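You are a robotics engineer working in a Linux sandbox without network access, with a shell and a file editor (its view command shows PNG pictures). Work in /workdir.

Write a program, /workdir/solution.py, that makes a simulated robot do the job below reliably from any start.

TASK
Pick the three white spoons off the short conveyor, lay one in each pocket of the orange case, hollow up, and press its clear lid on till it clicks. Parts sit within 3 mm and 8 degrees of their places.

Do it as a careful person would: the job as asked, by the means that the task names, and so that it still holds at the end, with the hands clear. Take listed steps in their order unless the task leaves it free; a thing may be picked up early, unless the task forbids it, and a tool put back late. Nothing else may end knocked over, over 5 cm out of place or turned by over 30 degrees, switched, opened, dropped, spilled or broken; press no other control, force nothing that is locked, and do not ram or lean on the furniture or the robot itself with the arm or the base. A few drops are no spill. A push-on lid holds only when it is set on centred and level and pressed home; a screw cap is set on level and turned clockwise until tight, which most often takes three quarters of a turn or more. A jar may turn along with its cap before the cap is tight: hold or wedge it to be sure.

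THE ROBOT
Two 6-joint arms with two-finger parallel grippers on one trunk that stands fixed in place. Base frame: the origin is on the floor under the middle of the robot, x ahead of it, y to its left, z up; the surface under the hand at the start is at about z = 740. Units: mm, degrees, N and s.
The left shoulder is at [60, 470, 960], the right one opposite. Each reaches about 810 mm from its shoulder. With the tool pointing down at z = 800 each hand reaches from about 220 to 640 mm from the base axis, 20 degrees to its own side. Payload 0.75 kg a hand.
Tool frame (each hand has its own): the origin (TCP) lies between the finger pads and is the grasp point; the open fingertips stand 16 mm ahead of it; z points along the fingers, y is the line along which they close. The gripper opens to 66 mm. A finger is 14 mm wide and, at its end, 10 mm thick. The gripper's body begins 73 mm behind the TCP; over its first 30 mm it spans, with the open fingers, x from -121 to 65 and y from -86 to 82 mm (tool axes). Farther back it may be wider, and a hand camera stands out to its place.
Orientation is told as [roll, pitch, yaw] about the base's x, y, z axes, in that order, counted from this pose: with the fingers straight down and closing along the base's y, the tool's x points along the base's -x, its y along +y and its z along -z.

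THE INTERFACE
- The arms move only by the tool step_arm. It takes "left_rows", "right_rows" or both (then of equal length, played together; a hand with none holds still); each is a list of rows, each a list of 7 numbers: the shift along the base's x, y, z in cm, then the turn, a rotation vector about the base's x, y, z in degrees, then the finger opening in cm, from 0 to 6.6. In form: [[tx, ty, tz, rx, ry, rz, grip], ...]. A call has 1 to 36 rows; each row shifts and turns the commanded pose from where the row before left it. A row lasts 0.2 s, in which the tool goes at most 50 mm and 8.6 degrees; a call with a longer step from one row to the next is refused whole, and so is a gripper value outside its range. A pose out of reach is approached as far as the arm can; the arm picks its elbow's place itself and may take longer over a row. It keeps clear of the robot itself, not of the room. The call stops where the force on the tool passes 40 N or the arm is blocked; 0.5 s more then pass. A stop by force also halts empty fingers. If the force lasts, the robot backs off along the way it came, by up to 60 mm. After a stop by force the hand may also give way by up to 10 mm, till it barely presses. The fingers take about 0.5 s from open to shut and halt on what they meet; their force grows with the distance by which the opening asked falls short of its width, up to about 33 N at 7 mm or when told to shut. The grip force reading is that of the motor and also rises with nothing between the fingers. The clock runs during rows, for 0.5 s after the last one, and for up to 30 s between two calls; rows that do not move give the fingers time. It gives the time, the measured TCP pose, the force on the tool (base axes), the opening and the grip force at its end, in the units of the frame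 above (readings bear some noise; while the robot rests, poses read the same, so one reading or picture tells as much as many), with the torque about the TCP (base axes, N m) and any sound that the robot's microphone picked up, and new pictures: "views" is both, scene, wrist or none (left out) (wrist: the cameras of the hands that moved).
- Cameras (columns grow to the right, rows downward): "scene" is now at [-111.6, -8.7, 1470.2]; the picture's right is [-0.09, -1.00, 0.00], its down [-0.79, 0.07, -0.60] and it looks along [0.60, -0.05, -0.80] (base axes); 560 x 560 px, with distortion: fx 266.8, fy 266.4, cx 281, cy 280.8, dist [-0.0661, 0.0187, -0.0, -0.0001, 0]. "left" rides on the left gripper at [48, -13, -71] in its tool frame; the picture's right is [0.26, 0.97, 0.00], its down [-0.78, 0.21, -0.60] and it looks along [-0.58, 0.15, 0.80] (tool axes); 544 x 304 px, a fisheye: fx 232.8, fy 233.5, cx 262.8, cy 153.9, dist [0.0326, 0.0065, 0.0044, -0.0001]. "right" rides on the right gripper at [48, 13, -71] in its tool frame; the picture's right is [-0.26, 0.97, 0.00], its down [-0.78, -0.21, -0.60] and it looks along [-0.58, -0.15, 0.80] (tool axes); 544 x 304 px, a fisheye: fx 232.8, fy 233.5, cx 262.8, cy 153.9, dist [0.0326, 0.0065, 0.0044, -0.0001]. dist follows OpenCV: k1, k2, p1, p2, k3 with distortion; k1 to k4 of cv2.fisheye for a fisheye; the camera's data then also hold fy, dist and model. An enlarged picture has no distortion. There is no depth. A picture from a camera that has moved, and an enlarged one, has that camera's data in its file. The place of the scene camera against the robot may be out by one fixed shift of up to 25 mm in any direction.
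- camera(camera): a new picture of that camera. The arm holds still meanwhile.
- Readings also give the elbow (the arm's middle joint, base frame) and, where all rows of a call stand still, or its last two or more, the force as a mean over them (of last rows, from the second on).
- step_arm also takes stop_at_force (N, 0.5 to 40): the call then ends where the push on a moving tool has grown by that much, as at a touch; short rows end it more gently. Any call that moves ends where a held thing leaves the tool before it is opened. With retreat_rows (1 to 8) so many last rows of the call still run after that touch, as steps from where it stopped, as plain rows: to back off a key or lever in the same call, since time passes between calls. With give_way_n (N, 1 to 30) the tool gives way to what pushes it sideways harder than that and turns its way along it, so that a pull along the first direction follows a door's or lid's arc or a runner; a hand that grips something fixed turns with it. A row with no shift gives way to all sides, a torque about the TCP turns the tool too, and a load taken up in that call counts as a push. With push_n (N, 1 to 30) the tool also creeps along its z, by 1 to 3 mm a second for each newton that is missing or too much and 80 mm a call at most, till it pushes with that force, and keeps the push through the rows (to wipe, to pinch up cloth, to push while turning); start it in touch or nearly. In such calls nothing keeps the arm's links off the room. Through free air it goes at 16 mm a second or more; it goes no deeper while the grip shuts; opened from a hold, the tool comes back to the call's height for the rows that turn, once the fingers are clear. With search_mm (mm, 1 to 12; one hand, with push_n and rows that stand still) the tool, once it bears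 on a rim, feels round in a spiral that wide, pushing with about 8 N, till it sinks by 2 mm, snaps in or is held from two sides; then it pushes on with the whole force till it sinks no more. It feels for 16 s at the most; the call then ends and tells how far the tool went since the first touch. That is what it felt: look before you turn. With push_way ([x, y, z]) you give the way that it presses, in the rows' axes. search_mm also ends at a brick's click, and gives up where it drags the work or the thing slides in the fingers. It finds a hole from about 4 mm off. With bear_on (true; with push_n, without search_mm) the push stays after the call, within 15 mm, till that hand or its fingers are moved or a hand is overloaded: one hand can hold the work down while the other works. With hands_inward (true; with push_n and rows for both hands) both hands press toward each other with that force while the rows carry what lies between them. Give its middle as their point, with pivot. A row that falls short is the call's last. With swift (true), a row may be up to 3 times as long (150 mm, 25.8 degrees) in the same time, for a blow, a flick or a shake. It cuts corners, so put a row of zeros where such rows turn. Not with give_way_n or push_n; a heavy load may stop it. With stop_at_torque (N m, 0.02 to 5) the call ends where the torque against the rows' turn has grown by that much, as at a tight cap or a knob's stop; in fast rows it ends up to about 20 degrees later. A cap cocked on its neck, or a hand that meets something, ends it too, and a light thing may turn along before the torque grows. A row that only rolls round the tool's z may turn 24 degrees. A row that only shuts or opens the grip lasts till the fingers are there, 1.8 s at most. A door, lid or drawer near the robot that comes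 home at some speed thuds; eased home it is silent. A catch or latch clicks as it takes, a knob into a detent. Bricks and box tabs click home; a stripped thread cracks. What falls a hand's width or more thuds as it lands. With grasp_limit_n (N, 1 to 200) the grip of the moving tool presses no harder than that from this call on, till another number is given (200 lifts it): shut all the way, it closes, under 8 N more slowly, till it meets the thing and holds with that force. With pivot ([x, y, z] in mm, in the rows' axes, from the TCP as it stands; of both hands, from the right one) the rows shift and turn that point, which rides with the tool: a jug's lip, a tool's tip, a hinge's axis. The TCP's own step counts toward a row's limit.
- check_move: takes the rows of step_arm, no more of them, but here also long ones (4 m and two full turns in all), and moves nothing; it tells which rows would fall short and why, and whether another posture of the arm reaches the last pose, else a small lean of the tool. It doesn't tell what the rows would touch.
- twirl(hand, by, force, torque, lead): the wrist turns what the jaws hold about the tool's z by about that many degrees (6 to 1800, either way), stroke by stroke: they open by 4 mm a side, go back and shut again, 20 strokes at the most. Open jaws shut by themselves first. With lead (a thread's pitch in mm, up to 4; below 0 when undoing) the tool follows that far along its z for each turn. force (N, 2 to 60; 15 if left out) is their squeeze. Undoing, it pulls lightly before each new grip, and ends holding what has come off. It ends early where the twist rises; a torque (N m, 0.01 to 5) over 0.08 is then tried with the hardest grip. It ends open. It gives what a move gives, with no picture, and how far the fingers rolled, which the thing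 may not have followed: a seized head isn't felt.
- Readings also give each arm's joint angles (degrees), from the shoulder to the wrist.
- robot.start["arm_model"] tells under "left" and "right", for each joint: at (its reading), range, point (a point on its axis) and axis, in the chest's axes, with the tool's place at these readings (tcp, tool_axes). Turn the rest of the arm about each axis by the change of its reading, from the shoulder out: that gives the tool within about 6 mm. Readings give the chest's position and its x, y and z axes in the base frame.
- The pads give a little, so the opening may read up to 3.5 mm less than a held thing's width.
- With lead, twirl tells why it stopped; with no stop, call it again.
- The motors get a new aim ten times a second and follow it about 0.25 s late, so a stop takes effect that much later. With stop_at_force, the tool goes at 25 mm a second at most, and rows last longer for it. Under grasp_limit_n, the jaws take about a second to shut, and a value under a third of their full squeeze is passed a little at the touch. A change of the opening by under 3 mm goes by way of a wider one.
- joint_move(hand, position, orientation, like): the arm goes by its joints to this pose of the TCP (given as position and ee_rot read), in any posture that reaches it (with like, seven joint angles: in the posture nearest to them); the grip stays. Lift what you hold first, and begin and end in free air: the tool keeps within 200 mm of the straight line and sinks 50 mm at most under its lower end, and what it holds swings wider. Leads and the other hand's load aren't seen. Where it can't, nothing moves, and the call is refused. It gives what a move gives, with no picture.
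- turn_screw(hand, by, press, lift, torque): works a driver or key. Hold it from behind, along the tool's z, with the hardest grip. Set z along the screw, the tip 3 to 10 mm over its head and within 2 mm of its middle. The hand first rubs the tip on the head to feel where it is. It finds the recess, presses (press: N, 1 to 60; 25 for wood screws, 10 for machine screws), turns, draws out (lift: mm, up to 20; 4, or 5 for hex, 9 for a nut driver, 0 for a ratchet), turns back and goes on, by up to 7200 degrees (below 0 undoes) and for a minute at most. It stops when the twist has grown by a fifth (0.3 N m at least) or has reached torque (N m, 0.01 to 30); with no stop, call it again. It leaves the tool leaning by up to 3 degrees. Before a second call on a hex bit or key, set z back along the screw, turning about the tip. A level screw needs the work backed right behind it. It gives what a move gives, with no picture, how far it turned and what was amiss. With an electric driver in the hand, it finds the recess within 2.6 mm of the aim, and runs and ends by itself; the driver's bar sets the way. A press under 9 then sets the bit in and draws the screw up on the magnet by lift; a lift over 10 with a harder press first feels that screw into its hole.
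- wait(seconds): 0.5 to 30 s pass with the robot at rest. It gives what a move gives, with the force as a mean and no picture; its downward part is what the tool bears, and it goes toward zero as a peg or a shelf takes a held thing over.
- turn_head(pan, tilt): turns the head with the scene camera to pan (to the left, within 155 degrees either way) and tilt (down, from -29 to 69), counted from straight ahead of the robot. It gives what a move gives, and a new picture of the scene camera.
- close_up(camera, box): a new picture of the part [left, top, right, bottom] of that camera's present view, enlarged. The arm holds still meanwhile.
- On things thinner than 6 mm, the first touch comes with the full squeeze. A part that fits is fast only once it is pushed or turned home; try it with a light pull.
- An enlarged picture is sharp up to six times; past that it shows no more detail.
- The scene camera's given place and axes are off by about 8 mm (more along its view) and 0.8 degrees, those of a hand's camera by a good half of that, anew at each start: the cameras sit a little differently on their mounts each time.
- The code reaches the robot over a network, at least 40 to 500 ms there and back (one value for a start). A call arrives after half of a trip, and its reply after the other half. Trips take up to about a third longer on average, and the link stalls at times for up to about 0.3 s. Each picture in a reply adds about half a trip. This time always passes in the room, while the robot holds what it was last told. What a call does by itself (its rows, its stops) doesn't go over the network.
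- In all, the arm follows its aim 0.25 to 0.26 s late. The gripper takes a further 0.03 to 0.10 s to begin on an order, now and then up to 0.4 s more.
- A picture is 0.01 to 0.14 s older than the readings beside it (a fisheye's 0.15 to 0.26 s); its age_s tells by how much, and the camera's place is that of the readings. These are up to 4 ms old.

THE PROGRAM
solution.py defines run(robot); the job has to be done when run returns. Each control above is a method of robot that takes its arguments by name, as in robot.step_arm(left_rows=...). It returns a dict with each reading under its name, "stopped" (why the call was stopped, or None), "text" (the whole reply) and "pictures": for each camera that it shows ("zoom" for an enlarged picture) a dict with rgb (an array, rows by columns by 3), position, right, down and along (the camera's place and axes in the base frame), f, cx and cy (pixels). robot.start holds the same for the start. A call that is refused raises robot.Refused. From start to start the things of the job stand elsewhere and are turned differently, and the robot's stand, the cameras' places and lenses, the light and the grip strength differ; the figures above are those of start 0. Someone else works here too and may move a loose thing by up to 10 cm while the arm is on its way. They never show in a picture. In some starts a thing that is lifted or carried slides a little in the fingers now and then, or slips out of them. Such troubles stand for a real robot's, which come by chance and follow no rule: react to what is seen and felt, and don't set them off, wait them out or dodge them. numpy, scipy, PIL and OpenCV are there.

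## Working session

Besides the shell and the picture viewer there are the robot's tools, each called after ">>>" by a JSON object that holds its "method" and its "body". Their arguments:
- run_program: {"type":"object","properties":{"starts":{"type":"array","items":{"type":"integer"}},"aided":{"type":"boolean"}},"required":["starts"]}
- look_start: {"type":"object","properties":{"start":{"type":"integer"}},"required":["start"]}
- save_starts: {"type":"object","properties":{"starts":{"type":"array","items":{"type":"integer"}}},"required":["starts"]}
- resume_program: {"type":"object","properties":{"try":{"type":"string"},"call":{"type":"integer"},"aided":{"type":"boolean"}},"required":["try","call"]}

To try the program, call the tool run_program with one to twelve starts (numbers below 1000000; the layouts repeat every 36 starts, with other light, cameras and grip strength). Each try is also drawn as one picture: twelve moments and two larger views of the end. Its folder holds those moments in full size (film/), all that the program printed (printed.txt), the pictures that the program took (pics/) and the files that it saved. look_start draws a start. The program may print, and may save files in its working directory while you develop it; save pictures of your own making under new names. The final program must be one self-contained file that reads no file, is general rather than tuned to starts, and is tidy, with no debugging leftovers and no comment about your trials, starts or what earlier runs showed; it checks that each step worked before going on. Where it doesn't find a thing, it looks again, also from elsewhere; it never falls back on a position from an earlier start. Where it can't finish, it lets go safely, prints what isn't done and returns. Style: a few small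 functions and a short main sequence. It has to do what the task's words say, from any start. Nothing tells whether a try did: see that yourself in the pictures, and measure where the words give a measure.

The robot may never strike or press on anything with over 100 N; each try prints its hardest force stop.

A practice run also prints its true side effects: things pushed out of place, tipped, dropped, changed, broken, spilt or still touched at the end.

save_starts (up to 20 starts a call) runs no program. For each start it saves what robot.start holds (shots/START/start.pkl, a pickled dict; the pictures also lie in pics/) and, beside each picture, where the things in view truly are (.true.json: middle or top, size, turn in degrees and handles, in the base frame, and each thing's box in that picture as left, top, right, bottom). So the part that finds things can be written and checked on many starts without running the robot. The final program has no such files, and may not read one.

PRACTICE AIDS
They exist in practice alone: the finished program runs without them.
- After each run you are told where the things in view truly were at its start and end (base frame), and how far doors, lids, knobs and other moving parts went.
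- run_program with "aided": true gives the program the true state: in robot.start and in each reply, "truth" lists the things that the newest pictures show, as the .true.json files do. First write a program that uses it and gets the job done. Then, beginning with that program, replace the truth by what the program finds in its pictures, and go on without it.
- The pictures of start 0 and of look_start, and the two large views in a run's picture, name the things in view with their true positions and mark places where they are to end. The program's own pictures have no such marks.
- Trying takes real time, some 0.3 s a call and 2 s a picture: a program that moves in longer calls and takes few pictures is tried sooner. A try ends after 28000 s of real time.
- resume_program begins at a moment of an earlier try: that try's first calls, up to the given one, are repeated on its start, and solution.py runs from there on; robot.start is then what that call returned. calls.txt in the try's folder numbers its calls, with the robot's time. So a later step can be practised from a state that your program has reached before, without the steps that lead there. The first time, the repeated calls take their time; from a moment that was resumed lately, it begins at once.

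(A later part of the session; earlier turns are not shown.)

```bash
cd /workdir; cat dev/job.py
```

```text
# ---------------------------------------------------------------- choosing what to move, with which hand, to where

def pinches(point, depth, leans, rolls=(0,)):
    """Tool poses that pinch a thing across at a point, the pads' lowest corner `depth` below it, and their costs."""
    poses, costs = [], []
    for lean, yaw, roll in product(leans, (0, 180), rolls):
        corner = np.copysign(7, lean)
        poses.append(frame(point, (roll, 0, 0)) @ turned(z=yaw) @ frame((corner * np.cos(np.radians(2 * lean)), 0, -depth))
                     @ turned(y=180 + lean) @ frame((corner, 0, -16)))
        costs.append(((lean - 5) / 35) ** 2 + (roll / 3) ** 2)
    return np.array(poses), np.array(costs)


Part = namedtuple("Part", "name shape opening width squeeze footprint carry_height doubt play grasps grasp_costs")
A_SPOON = Part("spoon", SPOON, 44, 33, 9, (42, 32), TRAVEL, TILTED, (4, 1, 3, 3, 6, 3),
               *pinches((3.3, 0, 7.6), 5.2, range(-30, 41, 10), (0, -4, 4)))
THE_LID = Part("lid", HANDLE, 34, 16, 200, (108, 58), 900, LOOSE, (4, .5, 4, .1, .1, .3),
               *pinches((0, 0, 27), 9, range(-10, 31, 10)))
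A_RAKE = Part("fingertips", None, 12, 0, 0, None, TRAVEL, None, None, *pinches((0, 0, 0), -2.6, range(-40, 41, 10)))
Carry = namedtuple("Carry", "cost arm part source grasp stop goal")


def effort(place, part, poses, ground):
    """How awkward it is to hold the part there, by arm, pose and grasp."""
    tools = np.array(poses)[:, None] @ part.grasps
    return np.array([strain(arm, tools, ground, part.opening, part.carry_height) for arm in place.arms]) + part.grasp_costs / 2


def free_spots(place, part, ground):
    """Places between the arms where the part would lie on bare belt or table."""
    xs, ys = (np.linspace(-half, half, half // 6 + 1) for half in part.footprint)
    choices = product(place.belt[0, 3] + np.arange(-200, 30, 12), range(-200, 201, 15), range(0, 360, 15))
    spots = np.array([frame((x, y, 0), (0, 0, yaw)) for x, y, yaw in choices])
    heights = ground(apply(spots, list(product(xs, ys, [0]))))
    spots[:, 2, 3] = heights[:, 0]
    spots = spots[(heights == TABLE).all(1) | (heights == BELT).all(1)]
    return np.random.default_rng(0).permutation(spots)[:1000]


def routes(place, part, goals, ground):
    """Where the part may be put, the goals and then free spots, and the cost from there on by arm, place and grasp."""
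    spots = free_spots(place, part, ground)
    at_spot = effort(place, part, spots, ground)
    costs = at_goal = effort(place, part, goals, ground) - abs(goals[:, 1:2, 3]) / 300
    for _ in range(2):
        onward = (at_spot + costs.min(1, keepdims=True)).min((0, 2))
        costs = np.concatenate([at_goal, at_spot + onward[:, None] + 2], 1)
    return np.r_[goals, spots], costs


def plan_carry(place, part, source, goals, limit=np.inf):
    """The easiest carry toward a goal. It ends on a free spot where no grasp suits both the source and a goal."""
    ground = place.relief(source)
    (stops, costs), at_source = routes(place, part, goals, ground), effort(place, part, [source], ground)
    way = norm((source - stops)[..., 0], axis=1) / 10 + norm((source - stops)[..., 3], axis=1) / 1500
    variety = np.random.default_rng(place.setbacks).random(at_source.shape) * min(place.setbacks, 2) * .7
    costs = costs + np.where(at_source < limit, at_source + variety, np.inf) + way[:, None]
    arm, stop, grasp = np.unravel_index(costs.argmin(), costs.shape)
    return Carry(costs.min(), place.arms[arm], part, source, part.grasps[grasp], stops[stop], stop if stop < len(goals) else None)


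def easiest(costs):
    if not np.isfinite(costs.min()):
        raise Setback("no hand reaches the thing that has to be slid")
    return np.unravel_index(costs.argmin(), costs.shape)


def plan_push(place, spoon, goals):
    """The arm, its pose behind the spoon and the shortest clear push to where the spoon is easy to pinch."""
    outline, starts, shifts = apply(spoon, np.concatenate(SPOON.solids) * (1.1, 1.2, 0)), [], []
    for bearing, length in product(range(0, 360, 15), range(25, 101, 15)):
        middle = frame(spoon[:3, 3], (0, 0, bearing))
        starts.append(middle @ frame((apply(inv(middle), outline)[:, 0].min() - 10, 0, 0)))
        shifts.append(middle[:3, 0] * length)
    moves, ground = np.array([frame(shift) for shift in shifts]), place.relief(spoon)
    swept = ground(outline + (np.linspace(.1, 1, 10)[:, None, None] * shifts)[:, :, None])
    onward = effort(place, A_SPOON, moves @ spoon, ground) + routes(place, A_SPOON, goals, ground)[1].min(1, keepdims=True) / 2
    costs = 20 * (abs(swept - spoon[2, 3]) > 3).mean((0, 2)) + norm(shifts, axis=1) / 60 + onward.min((0, 2))
    rakes = effort(place, A_RAKE, starts, ground) + effort(place, A_RAKE, moves @ starts, ground)
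    arm, push, rake = easiest(rakes + costs[:, None])
    return place.arms[arm], inv(spoon) @ starts[push] @ A_RAKE.grasps[rake], shifts[push] * (1 + 8 / norm(shifts[push]))


# ---------------------------------------------------------------- handling

def spot(picture, shape, expected, doubt):
    """The thing's pose, if it lies near where it is expected."""
    seen = locate(picture, shape, expected[:3, 3], 30, doubt, yaw_of(expected) + np.arange(-20, 21, 10), .42)
    if seen is None:
        raise Setback("a thing is no longer where it was")
    return lying(seen, seen[2, 3])


def confirm(picture, shape, expected, doubt, least=.3):
    """The thing's exact pose, if it lies where it is expected."""
    seen, score = refit(picture, shape, expected, doubt)
    if score < least:
        raise Setback("a thing does not look as expected")
    return seen


def line_up(arm, grasp, case):
    """How the load sits in the fingers and where the case is, from one picture."""
    picture = arm.look()
    held = confirm(picture._replace(pose=arm.mount), arm.load.shape, inv(grasp), arm.load.play, .2)
    return inv(held), confirm(picture.without(arm.load.shape, arm.pose @ held, 8), CASE, case, FLAT, .17)


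def lower(arm, tool):
    arm.settle(tool, within=1.1, tries=5)
    if gap(tool, arm.pose)[2] > 4.5:
        arm.move(raised(arm.pose, 35))
        raise Setback("something holds the fingers up")


def pick_up(place, carry):
    arm, part, pose, grasp = carry[1:5]
    arm.travel(overlook(pose @ grasp), opening=part.opening)
    place.failures.append(pose)
    pose = spot(place.view(arm, pose), part.shape, pose, part.doubt)
    arm.move(raised(pose @ grasp, 20))
    pose = confirm(place.view(arm, pose), part.shape, pose, part.doubt)
    lower(arm, lying(pose, pose[2, 3]) @ grasp)
    arm.grip(0, grasp_limit_n=part.squeeze)
    arm.load, arm.taken_from = part, arm.pose
    if abs(arm.width - part.width) > 4:
        let_go(arm)
        raise Setback(f"the fingers missed the {part.name}")
    place.failures.pop()
    if part is THE_LID and place.overhang(pose) > -15:
        arm.taken_from = frame((-20 - place.overhang(pose), 0, 0)) @ arm.pose
        arm.move(raised(arm.pose, 4))
        arm.move(raised(arm.taken_from, 4), stride=6)


def let_go(arm):
    opening, arm.load = arm.load.opening, None
    arm.grip(opening)
    arm.move(raised(arm.pose, 35))


def set_down(arm, tool):
    arm.travel(hovering(tool, arm.load.carry_height), arm.load.carry_height)
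    try:
        arm.move(raised(tool, 14))
        arm.settle(raised(tool, 2), within=1.5, tries=2)
    finally:
        let_go(arm)


def put_back(place):
    """Return to where it was taken from whatever a hand still holds."""
    for arm in place.arms:
        if arm.load:
            arm.grip(0)
        if arm.load and arm.width > 3:
            set_down(arm, arm.taken_from)
        arm.load = None


def lay_in(place, arm, grasp, pocket):
    """Lay the held spoon in a pocket and check that it has gone down into it."""
    arm.travel(overlook(place.case @ pocket @ grasp))
    grasp, case = line_up(arm, grasp, place.case)
    arm.move(raised(case @ pocket @ grasp, 25))
    grasp, case = line_up(arm, grasp, case)
    goal = frame((-.3, 0, 0)) @ case @ pocket @ frame((.7, 0, 0)) @ grasp
    arm.settle(raised(goal, 11), within=(.8, .8, 1.8, .7, .7, .8))
    tips = apply(inv(case @ pocket) @ goal, np.concatenate(fingers(A_SPOON.opening).solids))[:, 2].min()
    arm.settle(raised(goal, np.clip(3 - tips, 2.5, 5)), within=(1.2, 1.2, 2, 2, 2, 2), tries=3)
    let_go(arm)
    picture = arm.look()
    goal = confirm(picture, CASE, case, FLAT) @ pocket
    miss = gap(np.eye(4), inv(goal) @ confirm(picture, SPOON, goal, TILTED))
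    if norm(miss[:2]) > 2.2 or (abs(miss[2:]) > (2.5, 5, 3.8, 5)).any():
        raise Setback("the spoon has not gone down into its pocket")


def hook_on(arm, case, tool, corner):
    """Lower one corner of the lid past the case's corner, draw the lid against it, and level it."""
    def at(offset, height, tilt):
        return case @ frame((*offset * corner, height), np.array([-3.2 * corner[1], 1.6 * corner[0], 0]) * tilt) @ tool

    arm.settle(at(3.5, 15, 1), within=(1, 1, 1.8, .7, .7, .6))
    arm.settle(at(3.5, 7, 1), within=1.5, tries=3)
    for goal in (at(-3, 6.5, 1), at(-4, 6.5, 1), at(-5, -1, 0)):
        arm.move(goal, stride=2)


def press(arm):
    """Press harder and harder until the lid clicks, and ease off again; tell whether it clicked."""
    start = arm.pose
    aims = [start, *(arm.pressing(start, force) for force in range(9, 25, 3))]
    for step in zip(aims, aims[1:]):
        arm.follow(step)
        if clicked := "snap" in str(arm.reply.get("heard")):
            break
    arm.follow([step[1], arm.pressing(start, 3)])
    return clicked


def press_on(place, arm, planned, seat):
    """Set the held lid on the case, by one corner after another until it sinks onto its seat, and press it home."""
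    case, grasp = place.case, planned
    for corner in np.array([(1, 1), (-1, -1), (-1, 1), (1, -1)]) * np.sign(case[0, 1]):
        arm.travel(overlook(case @ seat @ grasp, THE_LID.carry_height), THE_LID.carry_height)
        grasp, case = line_up(arm, grasp, case)
        arm.move(raised(case @ seat @ grasp, 62))
        grasp, case = line_up(arm, grasp, case)
        if distance(grasp, planned) > 6:
            raise Setback("the lid has slid in the fingers")
        hook_on(arm, case, seat @ grasp, corner)
        if gap(case @ seat @ grasp, arm.pose)[2] < 5.5 and press(arm):
            return let_go(arm)
    raise Setback("the lid does not click")


def rake(arm, tool, shift):
    """Lower the fingertips behind an edge and draw them along."""
    arm.move(raised(tool, 15))
    lower(arm, tool)
    arm.move(frame(shift) @ tool, stride=3)
    arm.move(frame(shift * -4 / norm(shift) + (0, 0, 20)) @ arm.pose)


def draw_case_out(place):
    """Slide the case from under the conveyor's rail, so that the lid can be set on it."""
    channel = frame((30 * np.sign(place.case[0, 0]), 1.4, POCKET_FLOOR), (0, 0, 90))
    arm, _, grasp = easiest(effort(place, A_RAKE, [place.case @ channel], place.relief()))
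    arm, tool = place.arms[arm], channel @ A_RAKE.grasps[grasp]
    arm.travel(overlook(place.case @ tool), opening=0)
    case = confirm(place.view(arm, place.case), CASE, place.case, FLAT)
    rake(arm, case @ tool, case[:3, 1] * -np.sign(case[0, 1]) * (14 + (place.overhang(case) + RAIL_GAP + 4) / 1.3))


def push_spoon(place, spoon, goals):
    """Push a spoon that is hard to pinch where it lies to a better place."""
    place.failures.append(spoon)
    arm, tool, shift = plan_push(place, spoon, goals)
    arm.travel(overlook(spoon @ tool), opening=A_RAKE.opening)
    with suppress(Setback):
        spoon = spot(place.view(arm, spoon), SPOON, spoon, TILTED)
    rake(arm, spoon @ tool, shift)


def open_pockets(place, spoon):
    """The pockets that no spoon but this one lies in or on."""
    others = [pose for pose in place.spoons if pose is not spoon]
    return [k for k, pocket in enumerate(place.case @ POCKETS)
            if k not in place.filled and all(distance(pocket, other) > 42 for other in others)]


def fill_a_pocket(place):
    """Lay a loose spoon in an empty pocket, first of all one that lies astray on the case; or bring one nearer to it."""
    choices = []
    for spoon in place.astray() or place.spoons:
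        if empty := open_pockets(place, spoon):
            limit = 9 if place.astray() else (1.8, 9, 0)[place.failures_at(spoon) % 3]
            choices.append((plan_carry(place, A_SPOON, spoon, place.case @ POCKETS[empty], limit), empty))
    if not choices:
        raise Setback("no pocket is free")
    carry, empty = min(choices, key=lambda choice: (choice[0].cost, place.failures_at(choice[0].source)))
    if np.isinf(carry.cost):
        return push_spoon(place, carry.source, place.case @ POCKETS[empty])
    pick_up(place, carry)
    if carry.goal is None:
        return set_down(carry.arm, carry.stop @ carry.grasp)
    lay_in(place, carry.arm, carry.grasp, POCKETS[empty[carry.goal]])
    place.filled.add(empty[carry.goal])


def close_case(place):
    """Press the lid on, or bring it nearer to the case."""
    carry = plan_carry(place, THE_LID, place.lid, place.case @ SEATS)
    if np.isinf(carry.cost):
        raise Setback("no hand can take the lid to the case")
    pick_up(place, carry)
    if carry.goal is None:
        return set_down(carry.arm, carry.stop @ carry.grasp)
    press_on(place, carry.arm, carry.grasp, SEATS[carry.goal])
    place.closed = True


# ---------------------------------------------------------------- the job

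def advance(place):
    """Look at the table and take the next step; tell whether the job is done."""
    put_back(place)
    if not place.calibrated:
        calibrate(place)
    place.survey()
    if place.lacks_something():
        place.search()
    if place.lacks_something():
        raise Setback("the case, the lid or a white spoon is not to be seen")
    if place.closed and norm(gap(place.case, place.lid)[:2]) < 8:
        return True
    place.closed = False
    if place.overhang(place.case) > -RAIL_GAP and not place.astray():
        draw_case_out(place)
    elif len(place.filled) < 3:
        fill_a_pocket(place)
    else:
        close_case(place)
    return False


def run(robot):
    place = Workplace(robot)
    for _ in range(60):
        try:
            if advance(place):
                print("Done: the three white spoons are in the case and its lid has clicked on.")
                return
            place.setbacks = 0
        except (Setback, robot.Refused) as setback:
            print("Starting the step again:", setback)
            place.setbacks += 1
            if place.setbacks == 10:
                break
    with suppress(Setback, robot.Refused):
        put_back(place)
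        for arm in place.arms:
            arm.park()
    print(f"Not done: {len(place.filled)} of 3 spoons are in their pockets, and the lid is not pressed on.")
```

```bash
cd /workdir; cat dev/dbg.py; echo ------; cat dev/stress.py; echo ------; cat dev/p10.py; echo -----; cat dev/p11.py; echo -----; cat dev/st.py; echo ----; cat dev/j.py; echo ----; cat dev/lg.py; echo; cat dev/ed.py; ls runs | tail -30; cat /tmp/a.txt /tmp/b.txt | tail
```

```text
import pickle,time as _time,functools,builtins
_OUT=[]
def print(*a):
    line=' '.join(map(str,a)); _OUT.append(line)
    if line.startswith(('Done','Not done')): builtins.print(line[:8],sum(l.startswith('Starting') for l in _OUT),'setbacks')
LOG=[]; np.set_printoptions(suppress=True,precision=1,linewidth=200); TRUTH={}; SHOTS=[]
class Spy:
    def __init__(s,r): s._r=r; s.start=r.start; s.Refused=r.Refused; LOG.append(('start',{},r.start))
    def __getattr__(s,k):
        f=getattr(s._r,k)
        def g(**kw):
            r=f(**kw); LOG.append((k,kw,r))
            if r.get('stopped') or r.get('heard'): print('  #',len(LOG)-1,r.get('time_s'),(r.get('stopped') or '')[:90],r.get('heard') or '')
            return r
        return g
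def _tp(name,near=None):
    ts=[t for t in LOG[-1][2].get('truth',[]) if t['name']==name]
    if not ts: return None
    t=min(ts,key=lambda t:norm(np.subtract(t['centre'],near))) if near is not None else ts[0]
    return t
def _f(T): return f"({T[0,3]:.1f} {T[1,3]:.1f} {T[2,3]:.1f} y{yaw_of(T):.1f} r{np.degrees(np.arcsin(T[2,1])):.1f} p{np.degrees(np.arcsin(T[2,0])):.1f})"
def _t(t): return '' if t is None else f"true {t['centre']} y{t['yaw']} t{t['tilt']}"
def _name(sh): return 'long spoon' if sh is SPOON else 'case lid' if sh is HANDLE else 'spoon case'
def _wrap(name,after=None,before=None):
    f=globals()[name]
    def g(*a,**k):
        if before: before(*a,**k)
        r=f(*a,**k)
        if after: after(r,*a,**k)
        return r
    globals()[name]=g
_last=[None]; _fits=[]
_wrap('fit',lambda r,*a,**k:(_last.__setitem__(0,r),_fits.append(r)))
def _seen(r,p,sh,ex,*a):
    _last[0]=next((f for f in _fits[::-1] if (f[0][:3,3]==r[:3,3]).all()),_last[0])
    if KEEP: SHOTS.append((len(LOG)-1,p,sh,r))
    if p.pose[2,3]<500: print(f'    {len(LOG)-1} held {_name(sh)}',gap(ex,r),f'{_last[0][1]:.2f}',_t(_tp(_name(sh),LOG[-1][2]['pictures']['zoom']['position'])))
    else: print(f'    {len(LOG)-1} {_name(sh)}',_f(r),'d',gap(ex,r)[[0,1,2,5]],f'{_last[0][1]:.2f}',_t(_tp(_name(sh),r[:3,3])))
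KEEP=False
def _watch(name):
    f=globals()[name]
    def g(p,sh,ex,*a):
        try: r=f(p,sh,ex,*a)
        except Setback:
            print(f'    {len(LOG)-1} FAILED',name,_name(sh),'expected',_f(ex),'last',_f(_fits[-1][0]),f'{_fits[-1][1]:.2f}',_t(_tp(_name(sh),ex[:3,3])))
            if KEEP: SHOTS.append((len(LOG)-1,p,sh,_fits[-1][0]))
            raise
        _seen(r,p,sh,ex); return r
    globals()[name]=g
_watch('spot'); _watch('confirm')
def _now(): return next(r['time_s'] for _,_,r in LOG[::-1] if 'time_s' in r)
_sv=Workplace.survey
def _survey(s):
    _sv(s); print('survey',len(LOG)-1,_now(),'case',s.case is not None and _f(s.case),'lid',s.lid is not None and _f(s.lid),[tuple(T[:3,3].round().astype(int).tolist())+(round(yaw_of(T)),) for T in s.spoons],s.filled,*[_t(_tp('long spoon',T[:3,3])) for T in s.spoons if s.on_case(T)])
Workplace.survey=_survey
_wrap('pick_up',None,lambda place,r:print(f"plan {len(LOG)-1} {r.part.name} {r.arm.name} cost {r.cost:.1f} from {_f(r.source)} lean {np.degrees(np.arcsin(r.grasp[2,0])):.0f} roll {np.degrees(np.arcsin(r.grasp[2,1])):.0f} to {_f(r.stop)} {r.goal}"))
_wrap('rake',lambda r,arm,tool,shift:print('    slid',len(LOG)-1,arm.name,_f(tool),shift))
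_wrap('calibrate',lambda r,place:print('calibrated',len(LOG)-1,[a.offsets for a in place.arms],[gap(a.given_mount,a.mount) for a in place.arms]))
_wrap('pick_up',lambda r,place,c:print('    gripped',len(LOG)-1,c.arm.width,c.arm.reply[c.arm.name+'_gripper_force']))
_stl=Arm.settle
def _settle0(a,g,*b,**k):
    n=len(LOG); _stl(a,g,*b,**k); print('      settle',len(LOG)-1,len(LOG)-n,gap(g,a.pose),a.reply[a.name+'_ft_force'])
Arm.settle=_settle0
def _rel():
    c,l=_tp('spoon case'),_tp('case lid')
    if c and l: return _t(c)+' lid '+str(np.subtract(l['centre'],c['centre']))+f" {(l['yaw']-c['yaw']+90)%180-90} t{l['tilt']}"
_wrap('hook_on',lambda r,arm,case,tool,corner:print('    hooked',len(LOG)-1,corner,gap(case@tool,arm.pose),arm.reply[arm.name+'_ft_force'],_rel()))
_wrap('press',lambda r,arm:print('    pressed',len(LOG)-1,r,[(LOG[-k][2][arm.name+'_ft_force']) for k in(3,2)],arm.reply[arm.name+'_ft_force'],_rel()))
_run=run
def run(robot):
    robot=Spy(robot)
    try: _run(robot)
    finally:
        if not KEEP: pickle.dump(LOG,open('log.pkl','wb')); open('dbg.txt','w').write('\n'.join(_OUT)+'\n')
------
# practice only: open the fingers over the case to rehearse the recovery
_lay=lay_in; _rng=[None]; _left=[3]
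def lay_in(place,arm,grasp,pocket):
    if _rng[0] is None: _rng[0]=np.random.default_rng(int(abs(LOG[0][2]['left_position'][0])*100+abs(LOG[0][2]['right_ft_force'][0])*10))
    r=_rng[0]
    if _left[0] and r.random()<.6:
        _left[0]-=1
        T=frame((*r.uniform(-28,28,2),0))@place.case@pocket@turned(z=r.uniform(-25,25))@grasp
        arm.travel(hovering(T)); print('    rehearsed drop',len(LOG)-1); arm.grip(44); arm.load=None
        raise Setback('rehearsal')
    _lay(place,arm,grasp,pocket)
def close_case(place):
    print('Done spoons'); raise SystemExit
_run2=run
def run(robot):
    try: _run2(robot)
    except SystemExit: pass
------
"""raw pictures: p10.py RUN:n[:x,y,half] ..."""
import pickle,sys,cv2,numpy as np
out=[];C={}
for a in sys.argv[1:]:
    r,n,*c=a.split(':')
    if r not in C: C[r]=pickle.load(open(f'/workdir/runs/{r}/log.pkl','rb'))
    P=C[r][int(n)][2]['pictures']['zoom']; im=np.array(P['rgb'])
    if c:
        x,y,z,h=map(float,c[0].split(',')); d=np.array([x,y,z])-P['position']; u,v,w=(d@np.array(P[k]) for k in('right','down','along'))
        im=cv2.getRectSubPix(im,(int(2*h*P['f']/w),)*2,(P['cx']+P['f']*u/w,P['cy']+P['f']*v/w))
    im=cv2.resize(im[...,::-1],(480,480),interpolation=cv2.INTER_CUBIC); cv2.putText(im,a[4:].split(':')[0]+':'+n,(5,25),0,.8,(0,255,255),2); out.append(im)
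while len(out)%4 and len(out)>4: out.append(0*out[0])
cv2.imwrite('/workdir/pics/m.png',np.vstack([np.hstack(out[i:i+4]) for i in range(0,len(out),4)]))
-----
"""collect head pictures (overview / near) with truth of spoons -> heads.pkl"""
exec(open('/workdir/dev/p2.py').read().split("out=[]")[0])
D=[]
for d in sys.argv[2:]:
    run_=os.path.basename(d); L=pickle.load(open(d+'/log.pkl','rb')); seen=set()
    ns=[int(l.split()[1]) for l in open(d+'/dbg.txt') if l.startswith('survey') and 'case False' not in l]
    load(run_,ns[-1])
    for n in ns:
        p=load(run_,n)
        if p.closed: continue
        tr=[t for t in L[n-1][2]['truth']+L[n-2][2]['truth'] if t['name']=='long spoon']; tr=list({tuple(t['centre']):t for t in tr}.values())
        new=[t for t in tr if (tuple(t['centre']),t['yaw']) not in seen]; seen|={(tuple(t['centre']),t['yaw']) for t in tr}
        if not new: continue
        p.robot=R=Replay(L); p.head=L[1][2]['pictures']['scene']; R.i=n-3; top=p.overview(); near=p.head_view(p.case,box(125,75,0,30))
        D.append((run_,n,[tuple(np.float16(a) if k<2 else a for k,a in enumerate(P)) for P in (top,near)],new,p.case))
pickle.dump(D,open(sys.argv[1],'wb'))
-----
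"""state of a run just before call N: st.py RUN N  -> cached pickle; load(run,n) gives a Workplace under the present code"""
import sys,pickle,os,subprocess
def cache(run_,n):
    d=f'/workdir/runs/{run_}'; g={}
    exec(open(d+'/solution.py').read(),g); g['KEEP']=True
    class Replay:
        class Refused(Exception): pass
        def __init__(s,L): s.L=L; s.i=0; s.start=L[0][2]
        def __getattr__(s,k):
            def f(**kw):
                s.i+=1; assert s.L[s.i][0]==k,(s.i,k,s.L[s.i][0]); return s.L[s.i][2]
            return f
    L=pickle.load(open(d+'/log.pkl','rb'))[:n+1]; P=[]; init=g['Workplace'].__init__
    g['Workplace'].__init__=lambda s,r:(P.append(s),init(s,r))[1]
    sv=g['Workplace'].survey; out={}
    def survey(s):
        sv(s); out[len(g['LOG'])-1]=pickle.dumps(({k:(v if k!='conveyor' else v.solids) for k,v in vars(s).items() if k not in('robot','arms','head')},[{k:v for k,v in vars(a).items() if k not in('robot','reply','wall_yaws','load')} for a in s.arms]))
    g['Workplace'].survey=survey
    try: g['run'](Replay(L))
    except (IndexError,AssertionError) as e: print('stopped',repr(e))
    pickle.dump(out,open(d+'/states.pkl','wb'))
def load(run_,n):
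    f=f'/workdir/runs/{run_}/states.pkl'
    if not os.path.exists(f) or n not in pickle.load(open(f,'rb')): cache(run_,n)
    v,arms=pickle.loads(pickle.load(open(f,'rb'))[n]); p=Workplace.__new__(Workplace); vars(p).update(v); p.conveyor=Shape(p.conveyor,None); p.arms=[]
    for d in arms: a=Arm.__new__(Arm); vars(a).update(d); p.arms.append(a)
    return p
if __name__=='__main__' and 'Workplace' not in globals(): cache(sys.argv[1],int(sys.argv[2]))
----
"""judge from the last truth: j.py RUNPREFIX"""
import pickle,sys,glob,numpy as np,re
for d in sorted(glob.glob(f'/workdir/runs/{sys.argv[1]}*')):
    L=pickle.load(open(d+'/log.pkl','rb')); tr=next((r['truth'] for k,kw,r in L[::-1] if r.get('truth')),None); t0=L[0][2].get('truth')
    o=''
    if tr:
        c=[t for t in tr if t['name']=='spoon case'][0]; a=np.radians(c['yaw']); R=np.array([[np.cos(a),np.sin(a)],[-np.sin(a),np.cos(a)]]); c0=[t for t in t0 if t['name']=='spoon case'][0]
        for t in tr:
            if t['name']=='long spoon':
                e=R@np.subtract(t['centre'],c['centre'])[:2]; k=round(e[0]/60); o+=f" [{e[0]-60*k:+.1f} {e[1]:+.1f} z{t['centre'][2]:.0f} y{(t['yaw']-c['yaw']-90+180)%360-180:.0f} t{t['tilt']}]"
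            if t['name']=='case lid': o+=f" lid z{t['centre'][2]:.0f}"
        o+=f" case moved {np.linalg.norm(np.subtract(c['centre'],c0['centre'])):.0f} {c['yaw']-c0['yaw']:.0f}"
    T=open(d+'/dbg.txt').read().splitlines()
    print(d.split('/')[-1],T[-1][:8],o)
    for i,l in enumerate(T):
        if l.startswith('Starting'): print('     ',l[25:70],'|',T[i-1].strip()[:150])
        elif l.startswith('  #') and 'snap' not in l: print('     ',l.strip()[:130])
----
import pickle,sys
L=pickle.load(open(f'/workdir/runs/{sys.argv[1]}/log.pkl','rb'))
import numpy as np
for a,b in zip(sys.argv[2::2],sys.argv[3::2]):
  for i in range(int(a),min(len(L),int(b))):
    k,kw,r=L[i]; h='left' if 'left_rows' in kw else 'right'
    if k!='step_arm': print(i,k,kw.get('camera')); continue
    tr=r.get('truth',[]); p=np.array(r[h+'_position'])
    near=[t for t in tr if 'yaw' in t and (np.linalg.norm(t['centre'][:2]-p[:2])<45 or t['name']=='spoon case')]
    print(i,h[0],len(kw[h+'_rows']),(np.sum(kw[h+'_rows'],0)[:3]*10).round(1),r[h+'_position'],r[h+'_ft_force'],'w',r[h+'_gripper_width'],r['stopped'] or '',r.get('heard') or '',*[f"{t['name'][-4:]}{[int(v) for v in t['centre']]} {t['yaw']:.0f} t{t['tilt']}" for t in near])

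def sub(f,a,b):
    s=open(f).read(); assert s.count(a)==1,(f,a,s.count(a)); open(f,'w').write(s.replace(a,b))
def between(f,a,b,new):
    s=open(f).read(); i=s.index(a); j=s.index(b,i); open(f,'w').write(s[:i]+new+s[j:])
028_start50
028_start61
028_start65
028_start67
028_start68
028_start71
028_start72
028_start73
028_start74
028_start75
028_start76
029_start37
029_start61
029_start65
029_start67
029_start68
029_start73
030_start72
031_start65
031_start77
031_start78
031_start79
031_start80
031_start81
031_start82
031_start83
031_start84
031_start85
031_start86
031_start87
```

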